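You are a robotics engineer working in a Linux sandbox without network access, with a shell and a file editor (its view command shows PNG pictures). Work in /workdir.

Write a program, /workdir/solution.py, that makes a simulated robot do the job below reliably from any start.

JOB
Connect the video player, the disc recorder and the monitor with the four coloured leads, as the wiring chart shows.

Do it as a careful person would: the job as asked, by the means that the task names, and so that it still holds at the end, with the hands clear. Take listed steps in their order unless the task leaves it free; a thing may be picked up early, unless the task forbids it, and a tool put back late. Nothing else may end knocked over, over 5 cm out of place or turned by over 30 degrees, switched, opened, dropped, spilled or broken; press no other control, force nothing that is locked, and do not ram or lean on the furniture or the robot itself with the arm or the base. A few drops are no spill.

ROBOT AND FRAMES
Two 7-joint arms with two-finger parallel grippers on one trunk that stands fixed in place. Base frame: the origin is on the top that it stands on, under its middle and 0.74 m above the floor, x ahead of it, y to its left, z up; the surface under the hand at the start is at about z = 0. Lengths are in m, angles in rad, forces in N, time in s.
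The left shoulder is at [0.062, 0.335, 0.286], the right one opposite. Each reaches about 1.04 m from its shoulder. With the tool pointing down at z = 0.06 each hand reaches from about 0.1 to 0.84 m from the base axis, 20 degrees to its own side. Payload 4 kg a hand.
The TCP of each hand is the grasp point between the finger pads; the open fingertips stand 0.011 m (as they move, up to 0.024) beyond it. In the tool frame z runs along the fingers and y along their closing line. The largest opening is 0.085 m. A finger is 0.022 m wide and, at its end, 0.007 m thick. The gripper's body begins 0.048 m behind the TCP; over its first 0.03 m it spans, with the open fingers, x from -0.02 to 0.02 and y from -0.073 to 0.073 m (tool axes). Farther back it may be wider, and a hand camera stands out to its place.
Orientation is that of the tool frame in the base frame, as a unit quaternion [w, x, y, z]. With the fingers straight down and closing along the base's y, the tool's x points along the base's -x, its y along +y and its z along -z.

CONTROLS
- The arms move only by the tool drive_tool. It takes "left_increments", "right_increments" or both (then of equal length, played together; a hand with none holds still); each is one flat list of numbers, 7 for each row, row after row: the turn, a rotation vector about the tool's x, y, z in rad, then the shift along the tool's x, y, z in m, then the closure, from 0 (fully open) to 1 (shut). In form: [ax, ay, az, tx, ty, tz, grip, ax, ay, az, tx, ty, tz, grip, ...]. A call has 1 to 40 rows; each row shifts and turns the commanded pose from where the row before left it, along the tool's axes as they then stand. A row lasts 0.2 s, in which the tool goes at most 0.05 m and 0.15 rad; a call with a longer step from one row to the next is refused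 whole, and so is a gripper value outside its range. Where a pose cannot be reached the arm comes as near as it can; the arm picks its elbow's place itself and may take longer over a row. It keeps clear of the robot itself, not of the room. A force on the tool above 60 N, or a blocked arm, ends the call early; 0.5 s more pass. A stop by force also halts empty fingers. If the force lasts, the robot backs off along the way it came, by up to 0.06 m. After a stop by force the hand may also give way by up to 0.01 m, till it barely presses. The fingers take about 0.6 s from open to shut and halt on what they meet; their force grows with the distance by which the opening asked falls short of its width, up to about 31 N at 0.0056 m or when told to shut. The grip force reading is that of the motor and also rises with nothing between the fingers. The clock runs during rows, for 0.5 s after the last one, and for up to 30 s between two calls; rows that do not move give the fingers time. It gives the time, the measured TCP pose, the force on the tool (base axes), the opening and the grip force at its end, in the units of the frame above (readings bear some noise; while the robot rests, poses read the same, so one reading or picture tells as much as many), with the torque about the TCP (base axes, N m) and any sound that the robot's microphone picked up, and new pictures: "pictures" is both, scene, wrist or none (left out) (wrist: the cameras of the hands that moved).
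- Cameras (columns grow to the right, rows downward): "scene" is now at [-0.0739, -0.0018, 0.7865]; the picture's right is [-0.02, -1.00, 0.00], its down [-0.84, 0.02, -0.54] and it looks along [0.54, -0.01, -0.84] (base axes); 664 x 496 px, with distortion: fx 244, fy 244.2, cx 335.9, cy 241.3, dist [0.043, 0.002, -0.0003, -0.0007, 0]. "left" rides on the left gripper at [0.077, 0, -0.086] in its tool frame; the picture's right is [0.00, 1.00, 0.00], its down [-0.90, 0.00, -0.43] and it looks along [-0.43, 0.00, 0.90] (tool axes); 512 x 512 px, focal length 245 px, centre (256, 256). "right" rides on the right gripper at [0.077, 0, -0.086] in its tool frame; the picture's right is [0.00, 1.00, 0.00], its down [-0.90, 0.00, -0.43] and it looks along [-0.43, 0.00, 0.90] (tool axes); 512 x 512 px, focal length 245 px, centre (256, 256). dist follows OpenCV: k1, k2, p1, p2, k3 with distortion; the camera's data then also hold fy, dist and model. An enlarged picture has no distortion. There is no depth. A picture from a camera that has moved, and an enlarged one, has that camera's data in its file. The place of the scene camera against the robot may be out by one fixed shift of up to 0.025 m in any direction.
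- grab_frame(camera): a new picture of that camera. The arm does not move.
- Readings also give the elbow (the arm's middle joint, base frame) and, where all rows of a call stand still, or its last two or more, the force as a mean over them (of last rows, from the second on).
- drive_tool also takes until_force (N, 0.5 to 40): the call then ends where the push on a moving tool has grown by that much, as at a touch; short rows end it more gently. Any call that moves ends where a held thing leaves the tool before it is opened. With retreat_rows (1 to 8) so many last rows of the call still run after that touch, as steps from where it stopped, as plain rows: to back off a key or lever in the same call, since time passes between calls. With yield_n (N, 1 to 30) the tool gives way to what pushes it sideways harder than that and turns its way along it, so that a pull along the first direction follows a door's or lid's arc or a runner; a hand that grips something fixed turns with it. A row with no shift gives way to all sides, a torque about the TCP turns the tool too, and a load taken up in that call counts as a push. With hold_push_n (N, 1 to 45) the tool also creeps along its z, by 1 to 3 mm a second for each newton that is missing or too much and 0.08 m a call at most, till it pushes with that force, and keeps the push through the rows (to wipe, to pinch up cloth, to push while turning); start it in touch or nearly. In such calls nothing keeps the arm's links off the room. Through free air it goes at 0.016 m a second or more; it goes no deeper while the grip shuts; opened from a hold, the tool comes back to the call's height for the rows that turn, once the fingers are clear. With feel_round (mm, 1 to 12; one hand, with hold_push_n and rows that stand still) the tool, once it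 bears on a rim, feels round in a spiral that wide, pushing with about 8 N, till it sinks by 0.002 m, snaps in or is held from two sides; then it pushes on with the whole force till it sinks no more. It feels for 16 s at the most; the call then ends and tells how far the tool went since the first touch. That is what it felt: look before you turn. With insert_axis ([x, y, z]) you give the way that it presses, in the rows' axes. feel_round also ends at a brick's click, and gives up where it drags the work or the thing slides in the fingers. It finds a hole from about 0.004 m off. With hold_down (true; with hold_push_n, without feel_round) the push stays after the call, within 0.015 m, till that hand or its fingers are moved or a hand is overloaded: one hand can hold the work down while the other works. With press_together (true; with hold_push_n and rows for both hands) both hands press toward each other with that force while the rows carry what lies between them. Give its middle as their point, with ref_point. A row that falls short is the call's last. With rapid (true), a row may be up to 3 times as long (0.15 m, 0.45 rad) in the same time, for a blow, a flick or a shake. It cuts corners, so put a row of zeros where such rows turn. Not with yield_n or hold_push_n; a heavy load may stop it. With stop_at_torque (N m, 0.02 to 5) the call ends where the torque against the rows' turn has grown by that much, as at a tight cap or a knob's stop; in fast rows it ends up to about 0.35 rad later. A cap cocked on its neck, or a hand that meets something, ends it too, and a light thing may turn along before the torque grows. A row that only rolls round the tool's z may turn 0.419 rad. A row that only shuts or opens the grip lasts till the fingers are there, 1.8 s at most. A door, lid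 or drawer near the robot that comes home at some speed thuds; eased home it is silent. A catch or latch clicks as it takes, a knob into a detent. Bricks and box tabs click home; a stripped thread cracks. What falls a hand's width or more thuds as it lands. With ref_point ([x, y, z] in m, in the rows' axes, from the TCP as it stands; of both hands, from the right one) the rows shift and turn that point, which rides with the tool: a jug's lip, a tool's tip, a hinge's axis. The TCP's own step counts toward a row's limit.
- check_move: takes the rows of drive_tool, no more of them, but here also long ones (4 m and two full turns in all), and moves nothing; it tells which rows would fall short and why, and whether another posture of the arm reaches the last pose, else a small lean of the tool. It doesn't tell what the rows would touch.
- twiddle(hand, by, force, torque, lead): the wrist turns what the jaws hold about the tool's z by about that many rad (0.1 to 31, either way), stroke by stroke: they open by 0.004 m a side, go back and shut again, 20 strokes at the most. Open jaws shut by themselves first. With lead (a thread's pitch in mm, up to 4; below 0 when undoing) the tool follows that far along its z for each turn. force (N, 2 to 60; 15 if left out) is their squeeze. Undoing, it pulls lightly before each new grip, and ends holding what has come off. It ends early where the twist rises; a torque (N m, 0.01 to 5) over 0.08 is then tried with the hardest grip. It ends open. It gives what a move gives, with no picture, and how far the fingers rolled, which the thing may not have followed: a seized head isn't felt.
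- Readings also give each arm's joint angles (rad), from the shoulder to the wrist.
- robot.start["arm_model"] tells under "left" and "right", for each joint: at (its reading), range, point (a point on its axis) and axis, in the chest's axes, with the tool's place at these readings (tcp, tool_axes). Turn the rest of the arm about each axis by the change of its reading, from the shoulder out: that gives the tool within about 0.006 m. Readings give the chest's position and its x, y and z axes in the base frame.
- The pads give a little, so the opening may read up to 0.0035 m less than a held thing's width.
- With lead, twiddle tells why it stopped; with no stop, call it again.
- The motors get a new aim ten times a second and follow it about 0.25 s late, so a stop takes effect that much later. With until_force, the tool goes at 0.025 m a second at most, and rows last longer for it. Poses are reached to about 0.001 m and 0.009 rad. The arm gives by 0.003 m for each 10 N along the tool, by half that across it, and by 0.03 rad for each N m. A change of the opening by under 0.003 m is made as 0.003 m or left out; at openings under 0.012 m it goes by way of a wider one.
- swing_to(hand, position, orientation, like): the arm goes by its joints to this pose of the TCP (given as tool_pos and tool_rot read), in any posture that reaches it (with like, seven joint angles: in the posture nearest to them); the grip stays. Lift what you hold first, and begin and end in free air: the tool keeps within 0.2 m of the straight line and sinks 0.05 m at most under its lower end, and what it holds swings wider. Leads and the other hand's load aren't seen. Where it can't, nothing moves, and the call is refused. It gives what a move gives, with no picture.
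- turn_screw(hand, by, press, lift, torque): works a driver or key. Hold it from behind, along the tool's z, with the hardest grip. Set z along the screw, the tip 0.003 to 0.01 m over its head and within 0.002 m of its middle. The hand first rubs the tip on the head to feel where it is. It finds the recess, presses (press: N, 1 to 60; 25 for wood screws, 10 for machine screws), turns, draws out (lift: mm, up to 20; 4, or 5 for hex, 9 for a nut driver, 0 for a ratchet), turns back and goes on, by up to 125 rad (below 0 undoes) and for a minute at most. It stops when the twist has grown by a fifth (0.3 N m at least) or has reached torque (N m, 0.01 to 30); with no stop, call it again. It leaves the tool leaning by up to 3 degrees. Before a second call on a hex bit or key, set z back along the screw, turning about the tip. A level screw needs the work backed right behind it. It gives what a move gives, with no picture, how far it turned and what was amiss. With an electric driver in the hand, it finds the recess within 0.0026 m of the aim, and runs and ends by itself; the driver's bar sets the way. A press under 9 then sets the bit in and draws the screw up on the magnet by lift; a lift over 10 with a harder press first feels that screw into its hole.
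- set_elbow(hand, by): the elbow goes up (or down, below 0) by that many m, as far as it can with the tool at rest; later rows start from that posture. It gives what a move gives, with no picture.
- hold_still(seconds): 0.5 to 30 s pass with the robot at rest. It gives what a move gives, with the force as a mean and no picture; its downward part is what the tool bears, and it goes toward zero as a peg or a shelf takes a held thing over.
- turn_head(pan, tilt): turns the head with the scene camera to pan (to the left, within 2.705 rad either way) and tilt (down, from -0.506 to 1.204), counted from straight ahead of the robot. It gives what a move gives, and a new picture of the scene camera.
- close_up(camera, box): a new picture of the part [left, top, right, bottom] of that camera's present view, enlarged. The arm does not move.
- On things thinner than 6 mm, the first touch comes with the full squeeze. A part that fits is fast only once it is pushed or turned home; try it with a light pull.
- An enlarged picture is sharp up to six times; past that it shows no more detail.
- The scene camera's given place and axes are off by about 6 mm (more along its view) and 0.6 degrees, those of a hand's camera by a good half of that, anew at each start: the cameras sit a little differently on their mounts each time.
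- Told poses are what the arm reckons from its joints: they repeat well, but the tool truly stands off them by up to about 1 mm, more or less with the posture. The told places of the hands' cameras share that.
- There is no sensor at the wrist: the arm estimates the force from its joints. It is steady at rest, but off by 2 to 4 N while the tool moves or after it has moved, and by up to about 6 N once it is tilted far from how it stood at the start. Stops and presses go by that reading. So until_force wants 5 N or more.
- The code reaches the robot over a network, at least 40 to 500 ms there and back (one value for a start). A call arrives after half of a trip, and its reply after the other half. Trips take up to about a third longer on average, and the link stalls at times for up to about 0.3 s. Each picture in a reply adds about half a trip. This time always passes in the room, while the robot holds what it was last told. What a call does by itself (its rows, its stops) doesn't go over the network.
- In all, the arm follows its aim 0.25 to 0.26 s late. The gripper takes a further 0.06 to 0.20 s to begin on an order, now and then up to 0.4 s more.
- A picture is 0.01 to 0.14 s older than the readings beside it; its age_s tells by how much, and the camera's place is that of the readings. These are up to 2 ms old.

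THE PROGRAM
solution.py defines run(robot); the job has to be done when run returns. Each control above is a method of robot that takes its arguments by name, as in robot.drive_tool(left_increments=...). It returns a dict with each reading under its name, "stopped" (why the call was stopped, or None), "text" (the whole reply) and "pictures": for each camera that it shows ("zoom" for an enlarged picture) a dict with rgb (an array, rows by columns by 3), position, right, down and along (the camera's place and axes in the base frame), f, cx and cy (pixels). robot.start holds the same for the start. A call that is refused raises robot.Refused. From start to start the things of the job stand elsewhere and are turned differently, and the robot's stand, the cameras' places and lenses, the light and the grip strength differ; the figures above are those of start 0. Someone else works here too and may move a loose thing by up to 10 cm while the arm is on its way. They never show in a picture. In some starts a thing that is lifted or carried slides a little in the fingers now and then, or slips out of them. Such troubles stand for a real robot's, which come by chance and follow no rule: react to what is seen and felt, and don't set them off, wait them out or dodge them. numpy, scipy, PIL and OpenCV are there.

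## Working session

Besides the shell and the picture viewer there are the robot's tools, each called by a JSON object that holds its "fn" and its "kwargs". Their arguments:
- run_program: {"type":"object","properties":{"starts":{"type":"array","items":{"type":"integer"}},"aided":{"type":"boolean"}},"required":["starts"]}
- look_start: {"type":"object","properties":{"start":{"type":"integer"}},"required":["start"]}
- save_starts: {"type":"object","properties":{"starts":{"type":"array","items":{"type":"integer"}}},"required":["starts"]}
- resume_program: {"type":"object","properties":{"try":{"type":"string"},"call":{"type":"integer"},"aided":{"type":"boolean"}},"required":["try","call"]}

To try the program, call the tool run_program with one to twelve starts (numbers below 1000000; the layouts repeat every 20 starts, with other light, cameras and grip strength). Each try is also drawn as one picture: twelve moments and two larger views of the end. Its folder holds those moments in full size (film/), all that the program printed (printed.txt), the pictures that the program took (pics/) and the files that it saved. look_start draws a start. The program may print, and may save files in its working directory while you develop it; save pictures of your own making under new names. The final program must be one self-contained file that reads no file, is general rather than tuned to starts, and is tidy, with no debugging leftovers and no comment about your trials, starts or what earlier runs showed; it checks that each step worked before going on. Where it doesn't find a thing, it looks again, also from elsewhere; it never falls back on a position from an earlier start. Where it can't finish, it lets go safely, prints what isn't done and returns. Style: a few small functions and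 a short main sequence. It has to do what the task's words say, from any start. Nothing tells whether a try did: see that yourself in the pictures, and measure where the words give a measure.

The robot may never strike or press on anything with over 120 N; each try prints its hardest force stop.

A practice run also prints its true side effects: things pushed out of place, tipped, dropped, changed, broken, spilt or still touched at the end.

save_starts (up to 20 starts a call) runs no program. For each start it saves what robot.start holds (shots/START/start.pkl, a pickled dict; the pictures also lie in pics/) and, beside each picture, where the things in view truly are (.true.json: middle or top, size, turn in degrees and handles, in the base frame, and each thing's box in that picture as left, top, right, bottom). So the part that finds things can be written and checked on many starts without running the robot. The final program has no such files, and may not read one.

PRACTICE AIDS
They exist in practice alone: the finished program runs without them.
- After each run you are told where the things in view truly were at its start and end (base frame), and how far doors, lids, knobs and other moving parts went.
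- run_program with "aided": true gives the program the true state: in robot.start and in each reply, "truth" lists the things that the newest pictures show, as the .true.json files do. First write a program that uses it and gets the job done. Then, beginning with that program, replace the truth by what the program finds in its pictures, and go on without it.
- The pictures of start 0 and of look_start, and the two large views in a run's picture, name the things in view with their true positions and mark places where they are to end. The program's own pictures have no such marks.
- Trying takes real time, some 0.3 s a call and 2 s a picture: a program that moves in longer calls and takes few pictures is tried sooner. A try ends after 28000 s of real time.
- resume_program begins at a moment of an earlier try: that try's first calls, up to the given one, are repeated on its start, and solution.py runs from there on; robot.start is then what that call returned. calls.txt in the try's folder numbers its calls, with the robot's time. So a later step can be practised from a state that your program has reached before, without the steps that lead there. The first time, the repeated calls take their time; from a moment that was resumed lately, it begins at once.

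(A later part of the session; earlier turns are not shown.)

```bash
cd /workdir; ls; cat build.sh; wc -l src/*; cat src/a_head.py src/b_vision.py
```

```text
build.sh
pics
runs
shots
solution.py
src
start0
tmp
#!/bin/bash
cd /workdir; cat src/[a-z]_*.py tmp/rec.py > solution.py; python -m pyflakes solution.py 2>/dev/null; python -c "import solution"
  134 src/a_head.py
  148 src/b_vision.py
  143 src/c_leads.py
  105 src/d_arm.py
   69 src/e_plan.py
  174 src/f_bench.py
  180 src/g_choose.py
  245 src/h_work.py
 1198 total
"""Connect the video player, the disc recorder and the monitor with the four coloured leads.

The hand cameras find the sockets and the plugs. For each plug, one hand picks it up and pushes it
home until it clicks, while the other hand holds the device down.
"""
from collections import Counter, namedtuple
from itertools import product

import cv2
import numpy as np
from scipy.ndimage import map_coordinates
from scipy.optimize import least_squares, minimize
from scipy.spatial.distance import cdist
from scipy.spatial.transform import Rotation

# The wiring chart: each lead joins the two sockets of its own colour.
CHART = {"yellow": ("player", "recorder"), "white": ("player", "recorder"),
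         "red": ("player", "recorder"), "blue": ("recorder", "monitor")}
# Each device's depth, width and height, and how far its sockets lie left of the middle of its front.
DEVICES = {"player": ((0.22, 0.36, 0.099), {"yellow": -0.04, "white": -0.09, "red": -0.14}),
           "recorder": ((0.22, 0.27, 0.109), {"yellow": 0.105, "white": 0.055, "red": 0.005, "blue": -0.06}),
           "monitor": ((0.22, 0.21, 0.234), {"blue": 0.07, "grey": 0.02})}
SOCKET_Z, SOCKET_RADIUS = 0.042, 0.011
# A plug, measured along its axis from the middle of its body: end of the boot, body, tip of the pin.
BOOT_END, HALF_BODY, PIN_TIP, PLUG_RADIUS = -0.025, 0.015, 0.027, 0.006
SIDES = {"left": 1, "right": -1}
UP, STILL = np.array([0.0, 0.0, 1.0]), np.zeros((10, 6))

FINGERTIP, OPENING = 0.0238, 0.022
# Balls round the nearly shut hand, its wrist and its camera: x, y, z and radius in the tool frame.
HAND = np.array([(0, side * y, z, radius) for side in (-1, 1)
                 for y, z, radius in ((0.010, 0.012, 0.012), (0.020, -0.022, 0.016), (0.043, -0.058, 0.020))]
                + [(0, 0, z, 0.045) for z in np.linspace(-0.11, -0.31, 5)]
                + [(x, side * y, z, radius) for side in (-1, 1)
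                   for x, y, z, radius in ((0.06, 0.025, -0.155, 0.03), (-0.045, 0.01, -0.107, 0.024))]
                + [(0.082, 0, -0.1, 0.025)])
# Balls round the robot's mast and the feet of its arms, in the base frame.
TRUNK = np.array([(0, 0, z, 0.08 if z < 0.15 else 0.04) for z in np.arange(0, 0.8, 0.05)]
                 + [(0.06, side * 0.33, z, 0.052) for side in (-1, 1) for z in np.linspace(0, 0.28, 7)])


class Setback(Exception):
    """A step did not work; the hands are cleared and the table is looked over again."""


# ---------------------------------------------------------------- geometry

class Pose(namedtuple("Pose", "p R")):
    """A place and its axes (columns). A plug's pose has the middle of its body and x along its pin."""

    def __matmul__(self, other):
        return Pose(self.p + self.R @ other.p, self.R @ other.R)

    def __add__(self, shift):
        return Pose(self.p + shift, self.R)

    @property
    def inverse(self):
        return Pose(-self.p @ self.R, self.R.T)

    @property
    def heading(self):
        return np.arctan2(self.R[1, 0], self.R[0, 0])


def tool_axes(heading, tilt, roll=0.0):
    """Fingers down with the camera behind them; `tilt` leans the wrist back and `roll` to the right."""
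    return Rotation.from_euler("ZXY", [heading, roll, -tilt]).as_matrix() @ np.diag([-1.0, 1.0, -1.0])


def fingertips_at(point, axes):
    return Pose(point - FINGERTIP * axes[:, 2], axes)


def level(heading):
    """The level unit vector of a heading."""
    return np.stack([np.cos(heading), np.sin(heading), np.zeros_like(heading)], -1)


def turn(vector):
    return Rotation.from_rotvec(vector).as_matrix()


def wrap(angle):
    return (angle + np.pi) % (2 * np.pi) - np.pi


def unit(vector):
    return vector / np.linalg.norm(vector)


def ramp(value, low, high):
    return np.clip((value - low) / (high - low), 0, 1)


def grid(first, second):
    return np.stack(np.meshgrid(first, second, indexing="ij"), -1)


class Device:
    """A device on the table; `place` is the middle of its front (x, y) and the heading into its sockets."""

    def __init__(self, name, place):
        self.name, self.place = name, np.array(place, float)
        self.size, self.sockets = np.array(DEVICES[name][0]), DEVICES[name][1]
        self.filled = set()

    @property
    def axes(self):
        return turn(self.place[2] * UP)

    def point(self, local):
        return np.asarray(local) @ self.axes.T + [*self.place[:2], 0]

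    def socket(self, colour):
        return self.point([0, self.sockets[colour], SOCKET_Z])

    def seat(self, colour, roll=0.0):
        """The pose of a plug that is home in a socket."""
        return Pose(self.socket(colour), self.axes) @ Pose(np.array([-HALF_BODY, 0, 0]), turn([roll, 0, 0]))

    def boxes(self):
        """Middles and half sizes, in the device's axes, of its case, what stands behind it, and its plugs."""
        case = (self.size / 2 * [1, 0, 1], self.size / 2)
        behind = ([self.size[0] + 0.25, 0, 0.14], [0.25, self.size[1] / 2 + 0.1, 0.14])
        plugs = [([-0.022, self.sockets[colour], SOCKET_Z], [0.022, 0.007, 0.007]) for colour in self.filled]
        return np.array([case, behind] + plugs)

    def distance(self, points):
        local = (points - [*self.place[:2], 0]) @ self.axes
        outside = [np.abs(local - middle) - half for middle, half in self.boxes()]
        return np.min([np.linalg.norm(np.maximum(d, 0), axis=-1) + np.minimum(d.max(-1), 0) for d in outside], 0)


# ---------------------------------------------------------------- pictures

class View:
    """A hand camera's picture; `mount` is the camera's shift and turn from its told place."""

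    def __init__(self, picture, hand, mount):
        self.hand, self.mount = hand, mount
        self.told = Pose(np.array(picture["position"]), np.array([picture[k] for k in ("right", "down", "along")]).T)
        self.f, self.centre = picture["f"], np.array([picture["cx"], picture["cy"]]) - 0.5
        rgb = picture["rgb"].astype(np.float32)
        coarse = cv2.resize(rgb, (64, 64), interpolation=cv2.INTER_AREA).reshape(-1, 3) + 10
        cast = np.median(coarse / coarse.mean(1, keepdims=True), 0)
        self.rgb = np.minimum(rgb * cast.max() / cast, 255)

    @property
    def camera(self):
        return Pose(self.told.p + self.told.R @ self.mount[:3], self.told.R @ turn(self.mount[3:]))

    def project(self, points):
        place, axes = self.camera
        local = (points - place) @ axes
        return local[..., :2] / np.maximum(local[..., 2:], 1e-3) * self.f + self.centre

    def on_level(self, pixel, z):
        """Where the ray through a pixel meets a level plane."""
        place, axes = self.camera
        ray = axes @ [*(pixel - self.centre), self.f]
        return place + ray * (z - place[2]) / min(ray[2], -1e-6)

    def resample(self, image, points):
        pixels = self.project(points).astype(np.float32)
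        return cv2.remap(image, pixels[..., 0], pixels[..., 1], cv2.INTER_LINEAR)

    def shows(self, points):
        pixels = self.project(points)
        return np.all((pixels > 2) & (pixels < np.array(self.rgb.shape[1::-1]) - 3), -1)


def tint(rgb, colour):
    """How strongly each pixel has a lead's colour; for white, its brightness."""
    r, g, b = np.moveaxis(rgb, -1, 0)
    if colour in ("white", "grey"):
        return rgb.min(-1) / 255
    excess = {"yellow": np.minimum(r, g) - b, "red": r - g - np.abs(g - b), "blue": b - r}[colour]
    return excess / (rgb.max(-1) + 20)


def coloured_discs(view, colour):
    """Places, at socket height, of the separate patches of a colour that are about as big as a socket."""
    count, labels = cv2.connectedComponents((tint(view.rgb, colour) > 0.2).astype(np.uint8))
    places = []
    for label in range(1, count):
        pixels = np.argwhere(labels == label)[:, ::-1]
        place = view.on_level(pixels.mean(0), SOCKET_Z)
        length = np.ptp(pixels, axis=0).max() / view.f * ((place - view.camera.p) @ view.camera.R[:, 2])
        if len(pixels) >= 8 and 0.011 < length < 0.034 and 0.2 < place[0] < 0.65:
            places.append(place)
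    return places


def spot_socket(view, device, colour, reach, rim=True):
    """The pixel of a socket's hole within `reach` of where it is expected, and how clearly it shows.

    Without `rim` only the middle of the coloured disc is used, as seen between the closed fingers.
    """
    step, margin = 0.00025, 0.014
    steps = np.arange(-int((reach + margin) / step), int((reach + margin) / step) + 1) * step
    face = device.socket(colour) + grid(steps, steps) @ device.axes.T[1:]
    patch = view.resample(view.rgb, face)
    edge = int(margin / step)
    radius = np.linalg.norm(grid(*[np.arange(-edge, edge + 1) * step] * 2), axis=-1)

    def ring(image, inner, outer):
        kernel = ((radius >= inner) & (radius <= outer)).astype(np.float32)
        return cv2.filter2D(image, -1, kernel / kernel.sum())[edge:-edge, edge:-edge]

    band = (0.0034, SOCKET_RADIUS - 0.001 if rim else 0.005)
    disc = ring(patch, *band)
    spread = np.sqrt(np.maximum(ring(patch ** 2, *band) - disc ** 2, 0).sum(-1))
    score = (disc - ring(patch, 0, 0.0018)).max(-1) - 2 * spread
    if rim:
        score += np.linalg.norm(disc - ring(patch, SOCKET_RADIUS + 0.0005, SOCKET_RADIUS + 0.0025), axis=-1)
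    if colour not in ("white", "grey"):
        score -= 200 * (tint(disc, colour) < 0.15)
    best = np.unravel_index(np.argmax(cv2.GaussianBlur(score, (0, 0), 1)), score.shape)
    inside = all(0 < index < len(score) - 1 for index in best)
    place = face[best[0] + edge, best[1] + edge]
    return view.project(place), score[best] / (disc[best].max() + 20) * inside * view.shows(place)


def guess_devices(view):
    """Rough places of the devices whose socket colours show in a picture."""
    discs = {colour: coloured_discs(view, colour) for colour in ("yellow", "red", "blue")}
    guesses = []
    for yellow, red in product(discs["yellow"], discs["red"]):
        if abs(np.linalg.norm(yellow - red) - 0.10) < 0.012 and yellow[1] - red[1] > 0.06:
            heading = np.arctan2(red[0] - yellow[0], yellow[1] - red[1])
            guesses += [(name, "red", red, heading) for name in ("player", "recorder")]
    guesses += [("monitor", "blue", blue, h) for blue in discs["blue"] for h in np.arange(-0.8, 0.5, 0.03)]
    best = {}
    for name, colour, socket, heading in guesses:
        device = Device(name, [*(socket - DEVICES[name][1][colour] * level(heading + np.pi / 2))[:2], heading])
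        score = likeness(view, device)
        if score > best.get(name, (0.0,))[0]:
            best[name] = (score, device)
    return best


def likeness(view, device):
    """How well a picture agrees with a device at this place; below zero where it does not."""
    def seen(across, heights):
        points = device.point(np.insert(grid(across, heights), 0, 0, -1))
        return view.resample(view.rgb, points)[view.shows(points)]

    offsets = list(device.sockets.values())
    panel = seen(np.linspace(min(offsets) - 0.02, max(offsets) + 0.02, 20), [0.016, 0.024])
    around = {c: seen(y + np.array([-0.006, 0.006]), [SOCKET_Z]) for c, y in device.sockets.items()}
    if len(panel) < 30 or not all(len(pixels) for pixels in around.values()):
        return -1.0
    bright, table = np.median(panel.mean(-1)), np.median(view.rgb[:200])
    if device.name == "monitor":
        grey, screen = around["grey"].mean(), seen(np.linspace(-0.075, 0.075, 16), [0.10, 0.14, 0.18])
        if len(screen) < 10 or np.median(tint(panel, "yellow")) < 0.04 or np.median(screen) > 0.6 * bright:
            return -1.0
        between = seen(device.sockets["grey"] + np.array([-0.016, 0.016]), [SOCKET_Z]).mean()
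        return (between - grey - panel.mean(-1).std()) / bright
    if device.name == "recorder":
        return min(bright / table - 0.8, tint(around["blue"], "blue").mean() - 0.1)
    return min(0.9 - bright / table, tint(around["white"], "white").mean() - bright / 255 - 0.1)


def fit_devices(devices, sightings, mounts=()):
    """Move the devices, and the camera mounts if given, to agree with (view, device, colour, pixel) sightings."""
    parts = [device.place for device in devices] + list(mounts)
    start = np.concatenate(parts)
    leeway = np.concatenate([[0.05, 0.05, 0.05]] * len(devices) + [[0.005] * 3 + [0.008] * 3] * len(mounts))

    def misfit(x):
        for part, values in zip(parts, np.split(start + x * leeway, np.cumsum([len(p) for p in parts]))):
            part[:] = values
        errors = [(view.project(device.socket(colour)) - pixel) / (0.0016 * view.f)
                  for view, device, colour, pixel in sightings]
        return np.concatenate(errors + [x])

    errors = misfit(least_squares(misfit, np.zeros(len(start)), loss="soft_l1").x)
    return np.median(np.abs(errors[:2 * len(sightings)]))
```

```bash
cd /workdir; cat src/c_leads.py src/d_arm.py src/e_plan.py
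```

```text
def hidden_pixels(view, devices, balls):
    """The pixels that show a device, the robot or the camera's own fingers rather than the table."""
    hidden = np.zeros(view.rgb.shape[:2], np.uint8)
    hidden[max(0, int(view.centre[1] + 0.08 * view.f)):] = 1
    cube = np.array(list(product(np.linspace(-1, 1, 6), repeat=3)))
    sphere = cube / np.linalg.norm(cube, axis=1, keepdims=True)
    solids = [device.point(middle + cube * (half + 0.003))
              for device in devices.values() for middle, half in device.boxes()]
    for points in solids + [ball[:3] + (ball[3] + 0.012) * sphere for ball in balls]:
        ahead = points[(points - view.camera.p) @ view.camera.R[:, 2] > 0.02]
        if len(ahead):
            cv2.fillConvexPoly(hidden, cv2.convexHull(view.project(ahead).astype(np.int32)), 1)
    return hidden


def lead_shares(rgb, seen, step):
    """How much each cell of a plan of the table shows of each lead, from 0 to 1."""
    wide, narrow = (int(size / step) | 1 for size in (0.05, 0.007))
    window = cv2.getStructuringElement(cv2.MORPH_ELLIPSE, (narrow, narrow))
    rgb = np.where(seen[..., None], rgb, np.median(rgb[seen], 0) if seen.any() else 0)
    table = cv2.medianBlur(rgb.astype(np.uint8), wide).astype(np.float32)
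    scale, glare = rgb.max(-1) + 20, rgb.min(-1) > np.maximum(205, table.min(-1) + 15)
    shares = {}
    for colour in ("yellow", "red", "blue"):
        excess = tint(rgb, colour) * scale
        share = ramp(excess / np.maximum(cv2.dilate(excess, window), 0.35 * scale), 0.25, 0.6)
        # Glare on a lead would pass for white, so it is given to the colour beside and around it.
        share = np.maximum(share, glare * ramp(cv2.dilate(share, window), 0.5, 0.9) * (colour == "yellow"))
        shares[colour] = cv2.morphologyEx(share, cv2.MORPH_CLOSE, window)
    rise = np.maximum((rgb - table).min(-1), 0) * ramp(np.max(list(shares.values()), 0), 0.7, 0.3)
    least = np.clip(255 - table.min(-1), 25, 15 + 0.6 * table.min(-1))
    shares["white"] = ramp(rise / np.maximum(cv2.dilate(rise, window), least), 0.2, 0.75)
    return shares


class LeadMap:
    """A plan of part of the table with the leads on it, drawn from (view, hidden pixels) pairs."""

    # A plug has its colour on both flanks of its body, on its boot and on the lead behind it, but none beside
    # or before it. Each row: weight, places along and across the plug, and how those across are combined.
    PATTERN = [(1.0, np.linspace(-0.013, 0.013, 6), [-0.0042, 0.0042], np.min),
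               (0.3, [-0.021, -0.025], [0.0], np.max),
               (0.2, [-0.036], np.linspace(-0.009, 0.009, 7), np.max),
               (-0.6, np.linspace(-0.024, 0.015, 6), [-0.011, 0.011], np.max),
               (-0.4, [0.02], [-0.0045, 0.0045], np.max),
               (-0.4, [0.033], np.linspace(-0.012, 0.012, 7), np.max)]

    def __init__(self, views, middle, half_size, step):
        self.corner, self.step = np.subtract(middle[:2], half_size), step
        cells = self.corner + grid(*[np.arange(0, 2 * half, step) for half in half_size])
        points = np.insert(cells, 2, PLUG_RADIUS, -1)
        nearest = np.full(cells.shape[:2], np.inf)
        self.leads = {colour: np.zeros(cells.shape[:2], np.float32) for colour in CHART}
        for view, hidden in views:
            seen = view.shows(points) & (view.resample(hidden, points) == 0)
            distance = np.where(seen, np.linalg.norm(points - view.camera.p, axis=-1), np.inf)
            better, nearest = distance < nearest, np.minimum(distance, nearest)
            for colour, share in lead_shares(view.resample(view.rgb, points), seen, step).items():
                self.leads[colour][better] = share[better]
        self.unseen = np.isinf(nearest)
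        self.points = {colour: cells[share > 0.7] for colour, share in self.leads.items()}

    def plugs(self, colour):
        """Scores and poses of what looks like a loose plug of a colour, the likeliest first."""
        covered = np.max([self.leads[other] for other in CHART if other != colour] + [self.unseen], 0)
        cells = np.argwhere(cv2.GaussianBlur(self.leads[colour], (0, 0), 0.003 / self.step) > 0.68)
        turns = turn(np.arange(0, 2 * np.pi, 0.1)[:, None] * UP)
        score, found = 0, []
        for weight, along, across, combine in self.PATTERN:
            image = np.minimum(self.leads[colour] + (0.5 if weight > 0 else 0.25) * covered, 1)
            offsets = grid(along, across) @ turns[:, None, :2, :2].swapaxes(2, 3) / self.step
            samples = map_coordinates(image, np.moveaxis(cells[:, None, None, None] + offsets, -1, 0), order=1)
            score = score + weight * combine(samples, -1).mean(-1)
        while len(cells) and score.max() > 0.85:
            cell, heading = np.unravel_index(np.argmax(score), score.shape)
            place = np.append(self.corner + cells[cell] * self.step, PLUG_RADIUS)
            found.append((score.max(), Pose(place, turns[heading])))
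            score[np.linalg.norm(cells - cells[cell], axis=1) * self.step < 0.04] = 0
        return found

    def astride(self, colour, place, heading):
        """The place and opening at which the fingers stand on both sides of a lead, or None."""
        along, across = ((self.points[colour] - place[:2]) @ turn(heading * UP)[:2, :2]).T
        between = (np.abs(along) < 0.013) & (np.abs(across) < 0.035)
        if not between.any() or np.ptp(along[between]) < 0.018 or np.ptp(across[between]) > 0.038:
            return None
        aside = (across[between].max() + across[between].min()) / 2
        return place + aside * level(heading + np.pi / 2), np.ptp(across[between]) + 0.008

    def finger_room(self, colour, place, heading, opening=OPENING):
        """The gap between the open fingertips, astride one lead at a place, and all the other leads."""
        points = np.vstack([self.points[other] for other in CHART if other != colour])
        local = np.abs((points - place[:2]) @ turn(heading * UP)[:2, :2])
        beside = local[local[:, 1] > PLUG_RADIUS]
        return (beside - [0.011, opening / 2 + 0.007]).max(1).min(initial=0.05)


def outline(view, plug):
    """Pixels just inside and just outside the edges of a plug that is seen from behind."""
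    towards = (view.camera.p - plug.p) @ plug.R * [0, 1, 1]
    top = unit(towards)
    side = np.cross([1, 0, 0], top)

    def ring(along, radius, angles):
        return [along, 0, 0] + radius * (np.outer(np.sin(angles), side) + np.outer(np.cos(angles), top))

    def flank(start, end, first, last, sign):
        return np.linspace([start, 0, 0] + sign * first * side, [end, 0, 0] + sign * last * side, 6)

    edges = [ring(HALF_BODY, PLUG_RADIUS, np.linspace(-1.1, 1.1, 12)),
             ring(-0.0132, PLUG_RADIUS, np.linspace(1.5, 2.3, 4)),
             ring(-0.0132, PLUG_RADIUS, -np.linspace(1.5, 2.3, 4))]
    edges += [flank(-0.011, 0.013, PLUG_RADIUS, PLUG_RADIUS, sign) for sign in (-1, 1)]
    edges += [flank(-0.0235, -0.019, 0.0033, 0.0039, sign) for sign in (-1, 1)]
    pixels = [view.project(plug.p + edge @ plug.R.T) for edge in edges]
    tangents = np.vstack([np.gradient(edge, axis=0) for edge in pixels])
    normals = tangents[:, ::-1] * [1, -1] / np.linalg.norm(tangents, axis=1, keepdims=True)
    return np.vstack(pixels), normals


def fit_plug(view, posed, spread):
    """Vary posed(x), within about `spread`, until the plug's outline lies on edges in the picture."""
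    scale = view.f / np.linalg.norm(posed(0 * spread).p - view.camera.p)
    image = cv2.GaussianBlur(np.log(view.rgb + 20), (0, 0), 0.0003 * scale)

    def mismatch(x):
        pixels, normals = outline(view, posed(x * spread))
        sides = np.array([pixels + sign * 0.0005 * scale * normals for sign in (-1, 1)], np.float32)
        inside, outside = cv2.remap(image, sides[..., 0], sides[..., 1], cv2.INTER_LINEAR)
        return 0.01 * x @ x - np.tanh(np.abs(inside - outside).max(-1) / 0.5).mean()

    starts = sorted(map(np.array, product(np.linspace(-1.5, 1.5, 7), repeat=len(spread))), key=mismatch)[:4]
    simplex = 0.3 * np.vstack([0 * spread, np.eye(len(spread))])
    best = min((minimize(mismatch, x, method="Nelder-Mead", options={"initial_simplex": x + simplex, "xatol": 0.02})
                for x in starts), key=lambda result: result.fun)
    return posed(best.x * spread), -best.fun


def fit_lying_plug(view, plug):
    return fit_plug(view, lambda x: plug @ Pose(np.array([x[0], x[1], 0]), turn(x[2] * UP)),
                    np.array([0.003, 0.0012, 0.1]))[0]


# ---------------------------------------------------------------- arms

class Arm:
    """One arm: its geometry, its readings and its plain moves."""

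    def __init__(self, robot, name, readings):
        self.robot, self.name, self.side, self.readings = robot, name, SIDES[name], readings
        self.mount, self.opening, self.busy, self.heard = np.zeros(6), OPENING, False, ""
        model = robot.start["arm_model"][name]
        chest, axes = np.array(robot.start["chest position"]), np.array(robot.start["chest axes"])
        self.modelled, (self.low, self.high) = np.array(model["at"]), np.array(model["range"]).T
        self.pivots = model["point"] @ axes + chest
        self.hinges = np.array([unit(hinge) for hinge in model["axis"] @ axes])
        self.tool = Pose(model["tcp"] @ axes + chest, (model["tool_axes"] @ axes).T)
        self.seeds = np.random.default_rng(0).uniform(self.low, self.high, (160, 7))

    def reading(self, name):
        return np.array(self.readings[f"{self.name}_{name}"])

    @property
    def joints(self):
        return self.reading("joint angles")

    @property
    def pose(self):
        return Pose(self.reading("tool_pos"), Rotation.from_quat(np.roll(self.reading("tool_rot"), -1)).as_matrix())

    def forward(self, postures):
        """Tool poses, joint pivots and joint axes of an array of postures."""
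        axes, shift, pivots, hinges = np.tile(np.eye(3), (len(postures), 1, 1)), 0, [], []
        for pivot, hinge, angles in zip(self.pivots, self.hinges, (postures - self.modelled).T):
            pivots.append(axes @ pivot + shift)
            hinges.append(axes @ hinge)
            axes = axes @ turn(angles[:, None] * hinge)
            shift = pivots[-1] - axes @ pivot
        return Pose(shift, axes) @ self.tool, np.stack(pivots, 1), np.stack(hinges, 1)

    def solve(self, pose, postures, steps):
        """Bend each of the postures towards a tool pose; also tells which of them get there."""
        for _ in range(steps):
            tool, pivots, hinges = self.forward(postures)
            twist = Rotation.from_matrix(pose.R @ tool.R.transpose(0, 2, 1)).as_rotvec()
            error = np.hstack([pose.p - tool.p, 0.3 * twist])
            jacobian = np.concatenate([np.cross(hinges, tool.p[:, None] - pivots), 0.3 * hinges], 2)
            normal = jacobian.transpose(0, 2, 1) @ jacobian + 2e-4 * np.eye(6)
            change = (jacobian @ np.linalg.solve(normal, error[..., None]))[..., 0]
            change /= np.maximum(1, 2 * np.abs(change).max(1, keepdims=True))
            postures = np.clip(postures + change, self.low + 0.05, self.high - 0.05)
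        return postures, np.linalg.norm(error, axis=1) < 1e-3

    def balls(self, postures):
        """Balls (x, y, z, radius) round the hand, the forearm and the upper arm in each posture."""
        tool, pivots, _ = self.forward(np.atleast_2d(postures))
        hand = tool.p[:, None] + HAND[:, :3] @ tool.R.transpose(0, 2, 1)
        links = [pivots[:, a] + share * (pivots[:, b] - pivots[:, a])
                 for a, b, last in ((3, 5, 0.75), (3, 1, 0.6)) for share in np.linspace(0, last, 4)]
        centres = np.concatenate([hand, np.stack(links, 1)], 1)
        return np.insert(centres, 3, np.append(HAND[:, 3], [0.055] * len(links)), 2)

    def call(self, control, **arguments):
        try:
            reply = getattr(self.robot, control)(**arguments)
        except self.robot.Refused as refusal:
            raise Setback(f"{control} was refused: {refusal}")
        self.readings.update(reply)
        self.heard += str(reply.get("heard") or "")
        return reply

    def drive(self, steps, **options):
        """Play rows of turns and shifts, with the fingers at their set opening."""
        rows = [float(value) for step in steps for value in (*step, 1 - self.opening / 0.085)]
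        return self.call("drive_tool", **{f"{self.name}_increments": rows}, **options)

    def move(self, goal, step=0.025, **options):
        """Take the tool straight to a pose; tells whether it got there."""
        way = self.pose.inverse @ goal
        twist = Rotation.from_matrix(way.R).as_rotvec()
        count = int(min(40, 1 + max(np.linalg.norm(way.p) / step, np.linalg.norm(twist) / 0.12)))
        reply = self.drive([(*twist / count, *way.p @ turn(twist * row / count) / count) for row in range(count)],
                           **options)
        return not reply["stopped"] and np.linalg.norm(self.pose.p - goal.p) < 0.006

    def grip(self, opening):
        self.opening = opening
        self.drive(np.zeros((1, 6)))

    def swing(self, posture, halvings=2):
        """Go to a posture by the joints; if that is refused, in shorter legs, and failing that in straight ones."""
        goal = Pose(*(part[0] for part in self.forward(posture[None])[0]))
        try:
            there = not self.call("swing_to", hand=self.name, position=goal.p.tolist(), like=posture.tolist(),
                                  orientation=np.roll(Rotation.from_matrix(goal.R).as_quat(), 1).tolist())["stopped"]
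        except Setback:
            if halvings:
                self.swing((self.joints + posture) / 2, halvings - 1)
                return self.swing(posture, halvings - 1)
            there = self.move(goal)
        if not there:
            raise Setback(f"the {self.name} arm was stopped on its way")

    def look(self, box=None):
        reply = self.call("close_up", camera=self.name, box=box) if box else self.call("grab_frame", camera=self.name)
        return View(reply["pictures"]["zoom" if box else self.name], self.name, self.mount)


# ---------------------------------------------------------------- planning

def gaps(balls, others):
    """The gap from each ball to the nearest of some other balls."""
    centres = balls[..., :3].reshape(-1, 3)
    return (cdist(centres, others[:, :3]) - others[:, 3]).min(1).reshape(balls.shape[:-1]) - balls[..., 3]


def clearance(balls, devices, others=None):
    """The smallest gap from each set of balls to the devices, the trunk and, less a margin, another arm."""
    room = [device.distance(balls[..., :3]) - balls[..., 3] for device in devices.values()]
    room.append(gaps(balls, TRUNK) - 0.01)
    if others is not None:
        room.append(gaps(balls, others) - 0.03)
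    return np.min(room, 0).min(-1)


def hand_room(pose, devices, opening=OPENING):
    centres = HAND[:, :3].copy()
    centres[:6, 1] += np.sign(centres[:6, 1]) * (opening - OPENING) / 2
    return clearance(np.insert(pose.p + centres @ pose.R.T, 3, HAND[:, 3], 1), devices)


def postures_for(arm, poses, devices, others=None):
    """Costs and postures (option, pose, joint) in which an arm can run through poses that lie close together."""
    chain, usable = [arm.seeds], True
    for pose in poses:
        postures, reached = arm.solve(pose, chain[-1], 30 if len(chain) == 1 else 8)
        usable &= reached & (len(chain) == 1 or np.abs(postures - chain[-1]).max(1) < 0.9)
        chain.append(postures)
    chain = np.stack(chain[1:], 1)[usable]
    if not len(chain):
        return np.zeros(0), chain
    balls = arm.balls(chain.reshape(-1, 7)).reshape(*chain.shape[:2], -1, 4)
    room = clearance(balls[:, :, 6:], devices, others).min(1)
    slack = np.minimum(chain - arm.low, arm.high - chain).min(1) * [1, 1, 1, 2, 1, 1, 1]
    stretch = chain[..., 3].min(1)
    elbow = balls[:, :, len(HAND), 2].min(1)
    cost = 6 * np.exp(-slack / 0.15).sum(1) + np.exp(-room / 0.015) + 3 * np.exp(-stretch / 0.3) - 4 * elbow
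    usable = (room > 0.003) & (slack.min(1) > 0.12) & (elbow > 0.2)
    return cost[usable], chain[usable]


def travel(starts, goals):
    """The cost of the joints' way between each pair of postures."""
    return 0.4 * cdist(starts, goals, "chebyshev") + 0.25 * cdist(starts, goals)


def route(arm, start, goal, devices, others, anchor=None):
    """Postures to swing through, keeping clear of everything and within a held lead's length; None if blocked."""
    share = np.linspace(0, 1, 13)[:, None]
    middles = (start + goal) / 2 + np.random.default_rng(1).normal(size=(120, 7)) * [[[0]], [[0.2]], [[0.45]], [[0.8]]]
    for vias in (middles[0, :1], *np.clip(middles[1:], arm.low + 0.1, arm.high - 0.1)):
        vias = vias[:, None]
        ways = np.concatenate([start + share * (vias - start), vias + share * (goal - vias)], 1)
        balls = arm.balls(ways.reshape(-1, 7)).reshape(*ways.shape[:2], -1, 4)
        room = np.minimum(clearance(balls, devices, others), (balls[..., 2] - balls[..., 3]).min(-1) - 0.03)
        ramps = np.linspace(0, 0.1, ways.shape[1])
        clear = room >= np.minimum(0.03, np.minimum(room[0, 0] + ramps, room[0, -1] + ramps[::-1])) - 0.005
        if anchor is not None:
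            span = np.linalg.norm(balls[:, :, 0, :3] - anchor, axis=-1)
            clear &= (span < max(LEAD_LENGTH - 0.03, span[0, 0] + 0.01)) & (balls[:, :, 0, 2] < 0.22)
        vias = vias[clear.all(1), 0]
        if len(vias):
            best = vias[np.argmin(travel(vias, [start, goal]).sum(1))]
            return [goal] if np.allclose(best, middles[0, 0]) else [best, goal]
    return None
```

```bash
cd /workdir; cat src/f_bench.py src/g_choose.py
```

```text
# ---------------------------------------------------------------- the bench and looking it over

CAMERA = np.array([0.077, 0.0, -0.086])
CAMERA_AIM = np.array([-0.43, 0.0, 0.90])
# Places of the left hand's camera (x, y, z) with the hand's heading, tilt and roll; mirrored for the right.
LOOKOUTS = [(0.17, 0.26, 0.42, 0.2, 0.1, -0.1), (0.14, 0.17, 0.34, 0.5, 0.35, -0.1), (0.27, 0.24, 0.42, 1.3, 0.0, 0.0)]
OUT_OF_THE_WAY = (0.20, 0.52, 0.52, 0.9, 0.0, 0.0)


class Bench:
    """The two arms and what is known of the table."""

    def __init__(self, robot):
        readings = dict(robot.start)
        self.arms = [Arm(robot, name, readings) for name in SIDES]
        self.devices, self.failures, self.tries = {}, [], Counter()

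    def other(self, arm):
        return self.arms[self.arms[0] is arm]

    def other_balls(self, arm):
        other = self.other(arm)
        return other.balls(other.joints)[0]

    def go(self, arm, posture, anchor=None):
        """Swing an arm to a posture; the other arm makes way if it has to."""
        def way():
            return route(arm, arm.joints, posture, self.devices, self.other_balls(arm), anchor)

        blocked = gaps(arm.balls(posture), self.other_balls(arm)).min() < 0.06
        if (blocked or not way()) and not self.other(arm).busy:
            self.reach(self.other(arm), station(self.other(arm), OUT_OF_THE_WAY))
        for leg in way() or [None]:
            if leg is None:
                raise Setback(f"the {arm.name} arm has no clear way")
            arm.swing(leg)

    def reach(self, arm, pose):
        """Swing an arm to a tool pose, if that is possible as things stand."""
        if np.linalg.norm(arm.pose.p - pose.p) < 0.01 and np.allclose(arm.pose.R, pose.R, atol=0.05):
            return True
        others = self.other_balls(arm)
        cost, postures = postures_for(arm, [pose], self.devices, others)
        for index in np.argsort(cost + travel([arm.joints], postures[:, 0])[0])[:3]:
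            way = route(arm, arm.joints, postures[index, 0], self.devices, others)
            if way:
                try:
                    for leg in way:
                        arm.swing(leg)
                except Setback:
                    return False
                return True
        return False

    def look_from(self, lookout):
        """Take both hands to a look-out and return their pictures."""
        lowest_first = sorted(self.arms, key=lambda arm: arm.pose.p[2])
        there = {arm: self.reach(arm, station(arm, lookout)) for arm in lowest_first}
        return [arm.look() for arm in self.arms if there[arm] or self.reach(arm, station(arm, lookout))]

    def with_hidden(self, view):
        arm = self.arms[list(SIDES).index(view.hand)]
        balls = np.vstack([TRUNK, self.other_balls(arm), arm.balls(arm.joints)[0, len(HAND):]])
        return view, hidden_pixels(view, self.devices, balls)

    def open_sockets(self):
        return [(colour, self.devices[name]) for colour, name in ORDER if colour not in self.devices[name].filled]

    def mishaps(self, place):
        return sum(np.linalg.norm(place[:2] - failure[:2]) < 0.02 for failure in self.failures)


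def station(arm, lookout):
    x, y, z, heading, tilt, roll = lookout
    axes = tool_axes(arm.side * heading, tilt, arm.side * roll)
    return Pose([x, arm.side * y, z] - axes @ CAMERA, axes)


def faces(view, device, colour, furthest=0.6):
    """Whether a socket is near enough to a camera, turned towards it, and in its picture clear of the fingers."""
    socket = device.socket(colour)
    ray = socket - view.camera.p
    return (view.shows(socket) and view.project(socket)[1] < 280
            and np.linalg.norm(ray) < min(furthest, ray @ device.axes[:, 0] / 0.3))


def sightings_of(devices, views, reach, furthest=0.6):
    """The open sockets that show clearly in the pictures, within `reach` of where they are expected."""
    found = []
    for view, device in product(views, devices):
        for colour in sorted(set(device.sockets) - device.filled):
            if faces(view, device, colour, furthest):
                pixel, quality = spot_socket(view, device, colour, reach)
                if quality > 0.25:
                    found.append((view, device, colour, pixel))
    return found


def find_devices(bench):
    """Find the three devices, then measure them and the cameras' mounts from several sides."""
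    best = {}
    for lookout in LOOKOUTS:
        for view in bench.look_from(lookout):
            for name, guess in guess_devices(view).items():
                best[name] = max(guess, best.get(name, guess), key=lambda scored: scored[0])
        if len(best) == len(DEVICES):
            break
    else:
        raise Setback(f"cannot find the {' and the '.join(set(DEVICES) - set(best))}")
    bench.devices = {name: device for name, (_, device) in best.items()}
    devices, views = list(bench.devices.values()), []
    for arm, (name, colour) in zip(bench.arms, (("player", "red"), ("recorder", "blue"))):
        device = bench.devices[name]
        for heading, roll in ((0.6, 0.0), (0.0, 0.35), (-0.45, 0.0)):
            for tilt in (0.42, 0.25, 0.1):
                axes = tool_axes(device.place[2] + arm.side * heading, tilt, arm.side * roll)
                pose = Pose(device.socket(colour) - axes @ (CAMERA + 0.26 * CAMERA_AIM), axes)
                if hand_room(pose, bench.devices) > 0.03 and bench.reach(arm, pose):
                    views.append(arm.look())
                    break
        bench.reach(arm, station(arm, LOOKOUTS[0]))
    for reach in (0.014, 0.004):
        sightings = sightings_of(devices, views, reach, 0.42)
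        misfit = fit_devices(devices, sightings, [arm.mount for arm in bench.arms])
    note("survey", len(views), len(sightings), misfit, {d.name: d.place for d in devices}, [a.mount for a in bench.arms])
    if misfit > 1.0 or {sighting[1] for sighting in sightings} != set(devices):
        bench.devices = {}
        raise Setback("the pictures of the sockets do not agree")


def follow_devices(bench, views):
    """Keep up with a device that has been shifted."""
    for device in {device for _, device in bench.open_sockets()}:
        before = device.place.copy()
        sightings = sightings_of([device], views, 0.02)
        if not sightings:
            guesses = [guess_devices(view).get(device.name) for view in views]
            if any(guesses):
                device.place[:] = max(filter(None, guesses), key=lambda scored: scored[0])[1].place
                sightings = sightings_of([device], views, 0.02)
        if sightings:
            fit_devices([device], sightings)
        shift = max(np.linalg.norm(device.socket(c) - Device(device.name, before).socket(c)) for c in device.sockets)
        note("follow", device.name, len(sightings), shift)
        if not sightings or shift < 0.005:
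            device.place[:] = before


def recheck_sockets(bench, table, views):
    """Count a socket as open again if its hole shows and one plug too many of its colour lies on the table."""
    for colour in CHART:
        seated = [device for device in bench.devices.values() if colour in device.filled]
        if seated and len(seated) + sum(score > 1.3 for score, _ in table.plugs(colour)) > 2:
            holes = [(spot_socket(view, device, colour, 0.005)[1], device)
                     for view, device in product(views, seated) if faces(view, device, colour)]
            quality, device = max(holes, key=lambda hole: hole[0], default=(0, None))
            note("recheck", colour, quality)
            if quality > 0.35:
                device.filled.remove(colour)


def look_over(bench, lookouts):
    """A plan of the table with the leads on it."""
    views = []
    for lookout in lookouts:
        new = bench.look_from(lookout)
        if not views:
            follow_devices(bench, new)
        views += [bench.with_hidden(view) for view in new]
    table = LeadMap(views, (0.3, 0.0), (0.3, 0.6), 0.0015)
    recheck_sockets(bench, table, [view for view, _ in views])
    return table


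# ---------------------------------------------------------------- choosing what to do next

ORDER = [("red", "player"), ("white", "player"), ("yellow", "player"), ("yellow", "recorder"),
         ("white", "recorder"), ("red", "recorder"), ("blue", "monitor"), ("blue", "recorder")]
HOVER, STANDOFF, LEAD_LENGTH = 0.08, 0.008, 0.40
Job = namedtuple("Job", "colour device plug arm tilt roll pick put", defaults=(None, None, None))
Drag = namedtuple("Drag", "colour arm place heading tilt start shift swivel")


def lead_ends(bench, table, colour):
    """The poses of a lead's two plugs, in the order of its devices on the chart; None for one that is not seen."""
    devices = [bench.devices[name] for name in CHART[colour]]
    ends = [device.seat(colour) if colour in device.filled else None for device in devices]
    found = sorted(table.plugs(colour), key=lambda scored: 0.1 * bench.mishaps(scored[1].p) - scored[0])
    loose = sorted([plug for _, plug in found[:ends.count(None)]], key=lambda plug: -plug.p[1])
    if len(loose) == 1 and ends == [None, None] and loose[0].R[1, 0] < 0:
        return [None, loose[0]]
    return [end or (loose.pop(0) if loose else None) for end in ends]


def lead_course(first, second):
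    """Roughly where a lead will lie between two plugs: a curve of its length that leaves both straight."""
    t = np.linspace(0, 1, 40)[:, None]
    for bulge in np.arange(0.06, 0.3, 0.02):
        knots = [plug.p + (BOOT_END - bulge * inner) * plug.R[:, 0]
                 for plug, inner in ((first, 0), (first, 1), (second, 1), (second, 0))]
        course = np.hstack([(1 - t) ** 3, 3 * t * (1 - t) ** 2, 3 * t ** 2 * (1 - t), t ** 3]) @ knots
        if np.linalg.norm(np.diff(course, axis=0), axis=1).sum() > LEAD_LENGTH:
            break
    return np.vstack([first.p, course])


def grasp_of(plug, tilt):
    """The tool pose that takes a lying plug by the rear of its body."""
    return pinch_at(plug.p - 0.003 * plug.R[:, 0], plug.heading, tilt) + 0.001 * UP


def pinch_at(place, heading, tilt):
    """The tool pose in which the shut fingertips just reach the table at a place."""
    return fingertips_at(np.array([*place[:2], 0.011 * np.sin(tilt)]), tool_axes(heading, tilt))


def way_in(device, colour, roll, hold):
    """Tool poses that bring a plug home: waiting above and before the socket, just short of it, and seated."""
    seated = device.seat(colour, roll) @ hold
    short = seated + (HALF_BODY - PIN_TIP - STANDOFF) * device.axes[:, 0]
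    return [short + device.axes @ [-0.03, 0, 0.05], short, seated]


def anchor_of(bench, colour):
    """Where a lead leaves its seated plug; None if both plugs are loose."""
    seats = [device.seat(colour) for device in bench.devices.values() if colour in device.filled]
    return seats[0].p + BOOT_END * seats[0].R[:, 0] if seats else None


def job_options(bench, job, rolls):
    """Costs and completed jobs, for one arm and tilt, at each roll about the plug that leaves room for the hand."""
    grasp, device, options = grasp_of(job.plug, job.tilt), job.device, []
    ways = {roll: way_in(device, job.colour, roll, job.plug.inverse @ grasp) for roll in rolls}
    ways = {roll: poses for roll, poses in ways.items()
            if hand_room(poses[-1] + 0.005 * device.axes[:, 0], bench.devices) > 0.002}
    if not ways or hand_room(grasp, bench.devices) < 0.004:
        return []
    pick_cost, picks = postures_for(job.arm, [grasp + HOVER * UP, grasp], bench.devices)
    pick_cost += travel([job.arm.joints], picks[:, 0])[0]
    for roll in ways if len(picks) else ():
        put_cost, puts = postures_for(job.arm, ways[roll], bench.devices)
        if len(puts):
            cost = pick_cost[:, None] + put_cost + 2 * travel(picks[:, 0], puts[:, 0]) + abs(roll) + 2 * job.tilt
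            pick, put = np.unravel_index(np.argmin(cost), cost.shape)
            options.append((cost[pick, put], job._replace(roll=roll, pick=picks[pick], put=puts[put])))
    return options


def plan_job(bench, plug, colour, device):
    """The easiest way for either arm to take a plug to its socket, or None."""
    for rolls in ((0.0, 0.25, -0.25), (0.5, -0.5, 0.7, -0.7, -0.9)):
        options = [option for arm, tilt in product(bench.arms, (0.2, 0.33, 0.45))
                   for option in job_options(bench, Job(colour, device, plug, arm, tilt), rolls)]
        for cost, job in sorted(options, key=lambda option: option[0])[:5]:
            if route(job.arm, job.pick[0], job.put[0], bench.devices, None, anchor_of(bench, colour)):
                note("job", colour, device.name, job.arm.name, cost, job.tilt, job.roll, plug.p[:2], np.degrees(plug.heading), round(np.abs(job.pick[0] - job.put[0]).max(), 1))
                return job
    return None


def pinches_near(bench, table, colour, plug):
    """Places and headings at which the fingers can take hold of a lead, the best ones near its plug first."""
    points, options = table.points[colour], []
    for point in points[np.unique(np.round(points / 0.015), axis=0, return_index=True)[1]]:
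        for heading in np.arange(-np.pi, np.pi, np.pi / 12):
            place, opening = table.astride(colour, np.append(point, 0), heading) or (None, None)
            if not opening or table.finger_room(colour, place, heading, opening) < 0.003:
                continue
            distance = np.linalg.norm(place - plug.p)
            for tilt in (0.15, 0.35) if distance < 0.012 else (0.15,):
                room = hand_room(pinch_at(place, heading, tilt), bench.devices, opening)
                if room > 0.003:
                    cost = 10 * distance + 20 * opening + np.exp(-room / 0.005) + bench.mishaps(place) \
                        + np.exp(-table.finger_room(colour, place, heading, opening) / 0.008)
                    options.append((cost, place, heading, tilt))
    return [option[1:] for option in sorted(options, key=lambda option: option[0])]


def drops_for(bench, table, colour, plug, place, heading, slack):
    """Shifts and turns of a pinched lead that leave its plug easy to take, the best first."""
    heading += np.pi * (level(heading) @ (plug.p + 0.02 * plug.R[:, 0] - place) < 0)
    reach, anchor, options = level(heading) @ (plug.p - place), anchor_of(bench, colour), []
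    for x, y, swivel in product(np.arange(-0.12, 0.13, 0.03), np.arange(-0.12, 0.13, 0.03), (-0.7, 0.0, 0.7)):
        shift = np.array([x, y, 0])
        moved = Pose(place + shift + reach * level(heading + swivel), turn((heading + swivel) * UP))
        if np.linalg.norm(moved.p - plug.p) < 0.04 or (anchor is not None and np.linalg.norm(
                place + shift - anchor) > max(slack - abs(reach), np.linalg.norm(place - anchor) - 0.01)):
            continue
        room = min(table.finger_room(colour, moved.p, moved.heading), hand_room(grasp_of(moved, 0.3), bench.devices))
        astray = max(0, 0.2 - moved.p[0]) + max(0, abs(moved.p[1]) - 0.36)
        options.append((4 * np.linalg.norm(shift) + 0.3 * abs(swivel) - 40 * min(room, 0.04) + 15 * astray
                        + max(0, -moved.R[0, 0]) + bench.mishaps(moved.p), shift, swivel))
    return [option[1:] for option in sorted(options, key=lambda option: option[0])]


def drag_poses(drag):
    """Tool poses of a drag: above the lead, on it, lifted, carried over, set down and above it again."""
    take = pinch_at(drag.place, drag.heading, drag.tilt)
    leave = pinch_at(drag.place + drag.shift, drag.heading + drag.swivel, drag.tilt) + 0.003 * UP
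    return [take + HOVER * UP, take, take + 0.025 * UP, leave + 0.03 * UP, leave, leave + HOVER * UP]


def plan_drag(bench, table, colour, plug, slack=LEAD_LENGTH - 0.04):
    """A way to pull an awkward plug out into the open, within `slack` of the lead's seated end, or None."""
    for place, heading, tilt in pinches_near(bench, table, colour, plug)[:25]:
        options, drops = [], drops_for(bench, table, colour, plug, place, heading, slack)
        for (shift, swivel), arm in product(drops[:3], bench.arms):
            drag = Drag(colour, arm, place, heading, tilt, None, shift, swivel)
            if min(hand_room(pose, bench.devices) for pose in drag_poses(drag)) > 0.002:
                cost, postures = postures_for(arm, drag_poses(drag), bench.devices)
                cost += travel([arm.joints], postures[:, 0])[0] + 0.3 * len(options)
                options += [(cost[index], drag._replace(start=postures[index, 0])) for index in np.argsort(cost)[:1]]
        for cost, drag in sorted(options, key=lambda option: option[0]):
            if route(drag.arm, drag.arm.joints, drag.start, bench.devices, None):
                note("drag", colour, drag.arm.name, cost, "plug", plug.p[:2], np.degrees(plug.heading), "at", place[:2], np.degrees(heading), tilt, drag.shift[:2], drag.swivel)
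                return drag
    return None


def next_step(bench, table):
    """The next plug to push home, or else the next one to drag into the open; None if none can be reached."""
    ends = {colour: dict(zip(CHART[colour], lead_ends(bench, table, colour))) for colour in CHART}
    loose = [(ends[c][device.name], c, device) for c, device in bench.open_sockets() if ends[c][device.name]]
    ranked = []
    for plug, colour, device in loose:
        far_end = [end for name, end in ends[colour].items() if name != device.name][0]
        course = lead_course(device.seat(colour), far_end or plug)
        buries = sum(np.linalg.norm((course - other.p)[:, :2], axis=1).min() < 0.04 for other, c, _ in loose if c != colour)
        covered = table.finger_room(colour, plug.p, plug.heading) < 0.001 or bench.mishaps(plug.p) > 1
        ranked.append((3 * covered + buries + 0.7 * bench.tries[colour, device.name], covered, plug, colour, device))
    note("rank", *[f"{c[0]}{d.name[0]}:{r:.1f}" for r, _, _, c, d in ranked])
    for _, covered, plug, colour, device in sorted(ranked, key=lambda entry: entry[0]):
        step = not covered and plan_job(bench, plug, colour, device) or plan_drag(bench, table, colour, plug)
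        if step:
            bench.tries[colour, device.name] += 1
            return step
        note("stuck", colour, device.name, plug.p, np.degrees(plug.heading))
    return None


def step_for_unseen(bench, table):
    """A drag for a lead whose loose plug is hidden: it is taken far from its other plug."""
    for colour, _ in bench.open_sockets():
        ends, points = lead_ends(bench, table, colour), np.insert(table.points[colour], 2, PLUG_RADIUS, 1)
        if None in ends and len(points):
            known = (ends[0] or ends[1] or Pose(points.mean(0), None)).p
            furthest = points[np.argmax(np.linalg.norm(points - known, axis=1))]
            away = furthest - known
            drag = plan_drag(bench, table, colour, Pose(furthest, turn(np.arctan2(away[1], away[0]) * UP)), 0.0)
            if drag:
                return drag
    return None
```

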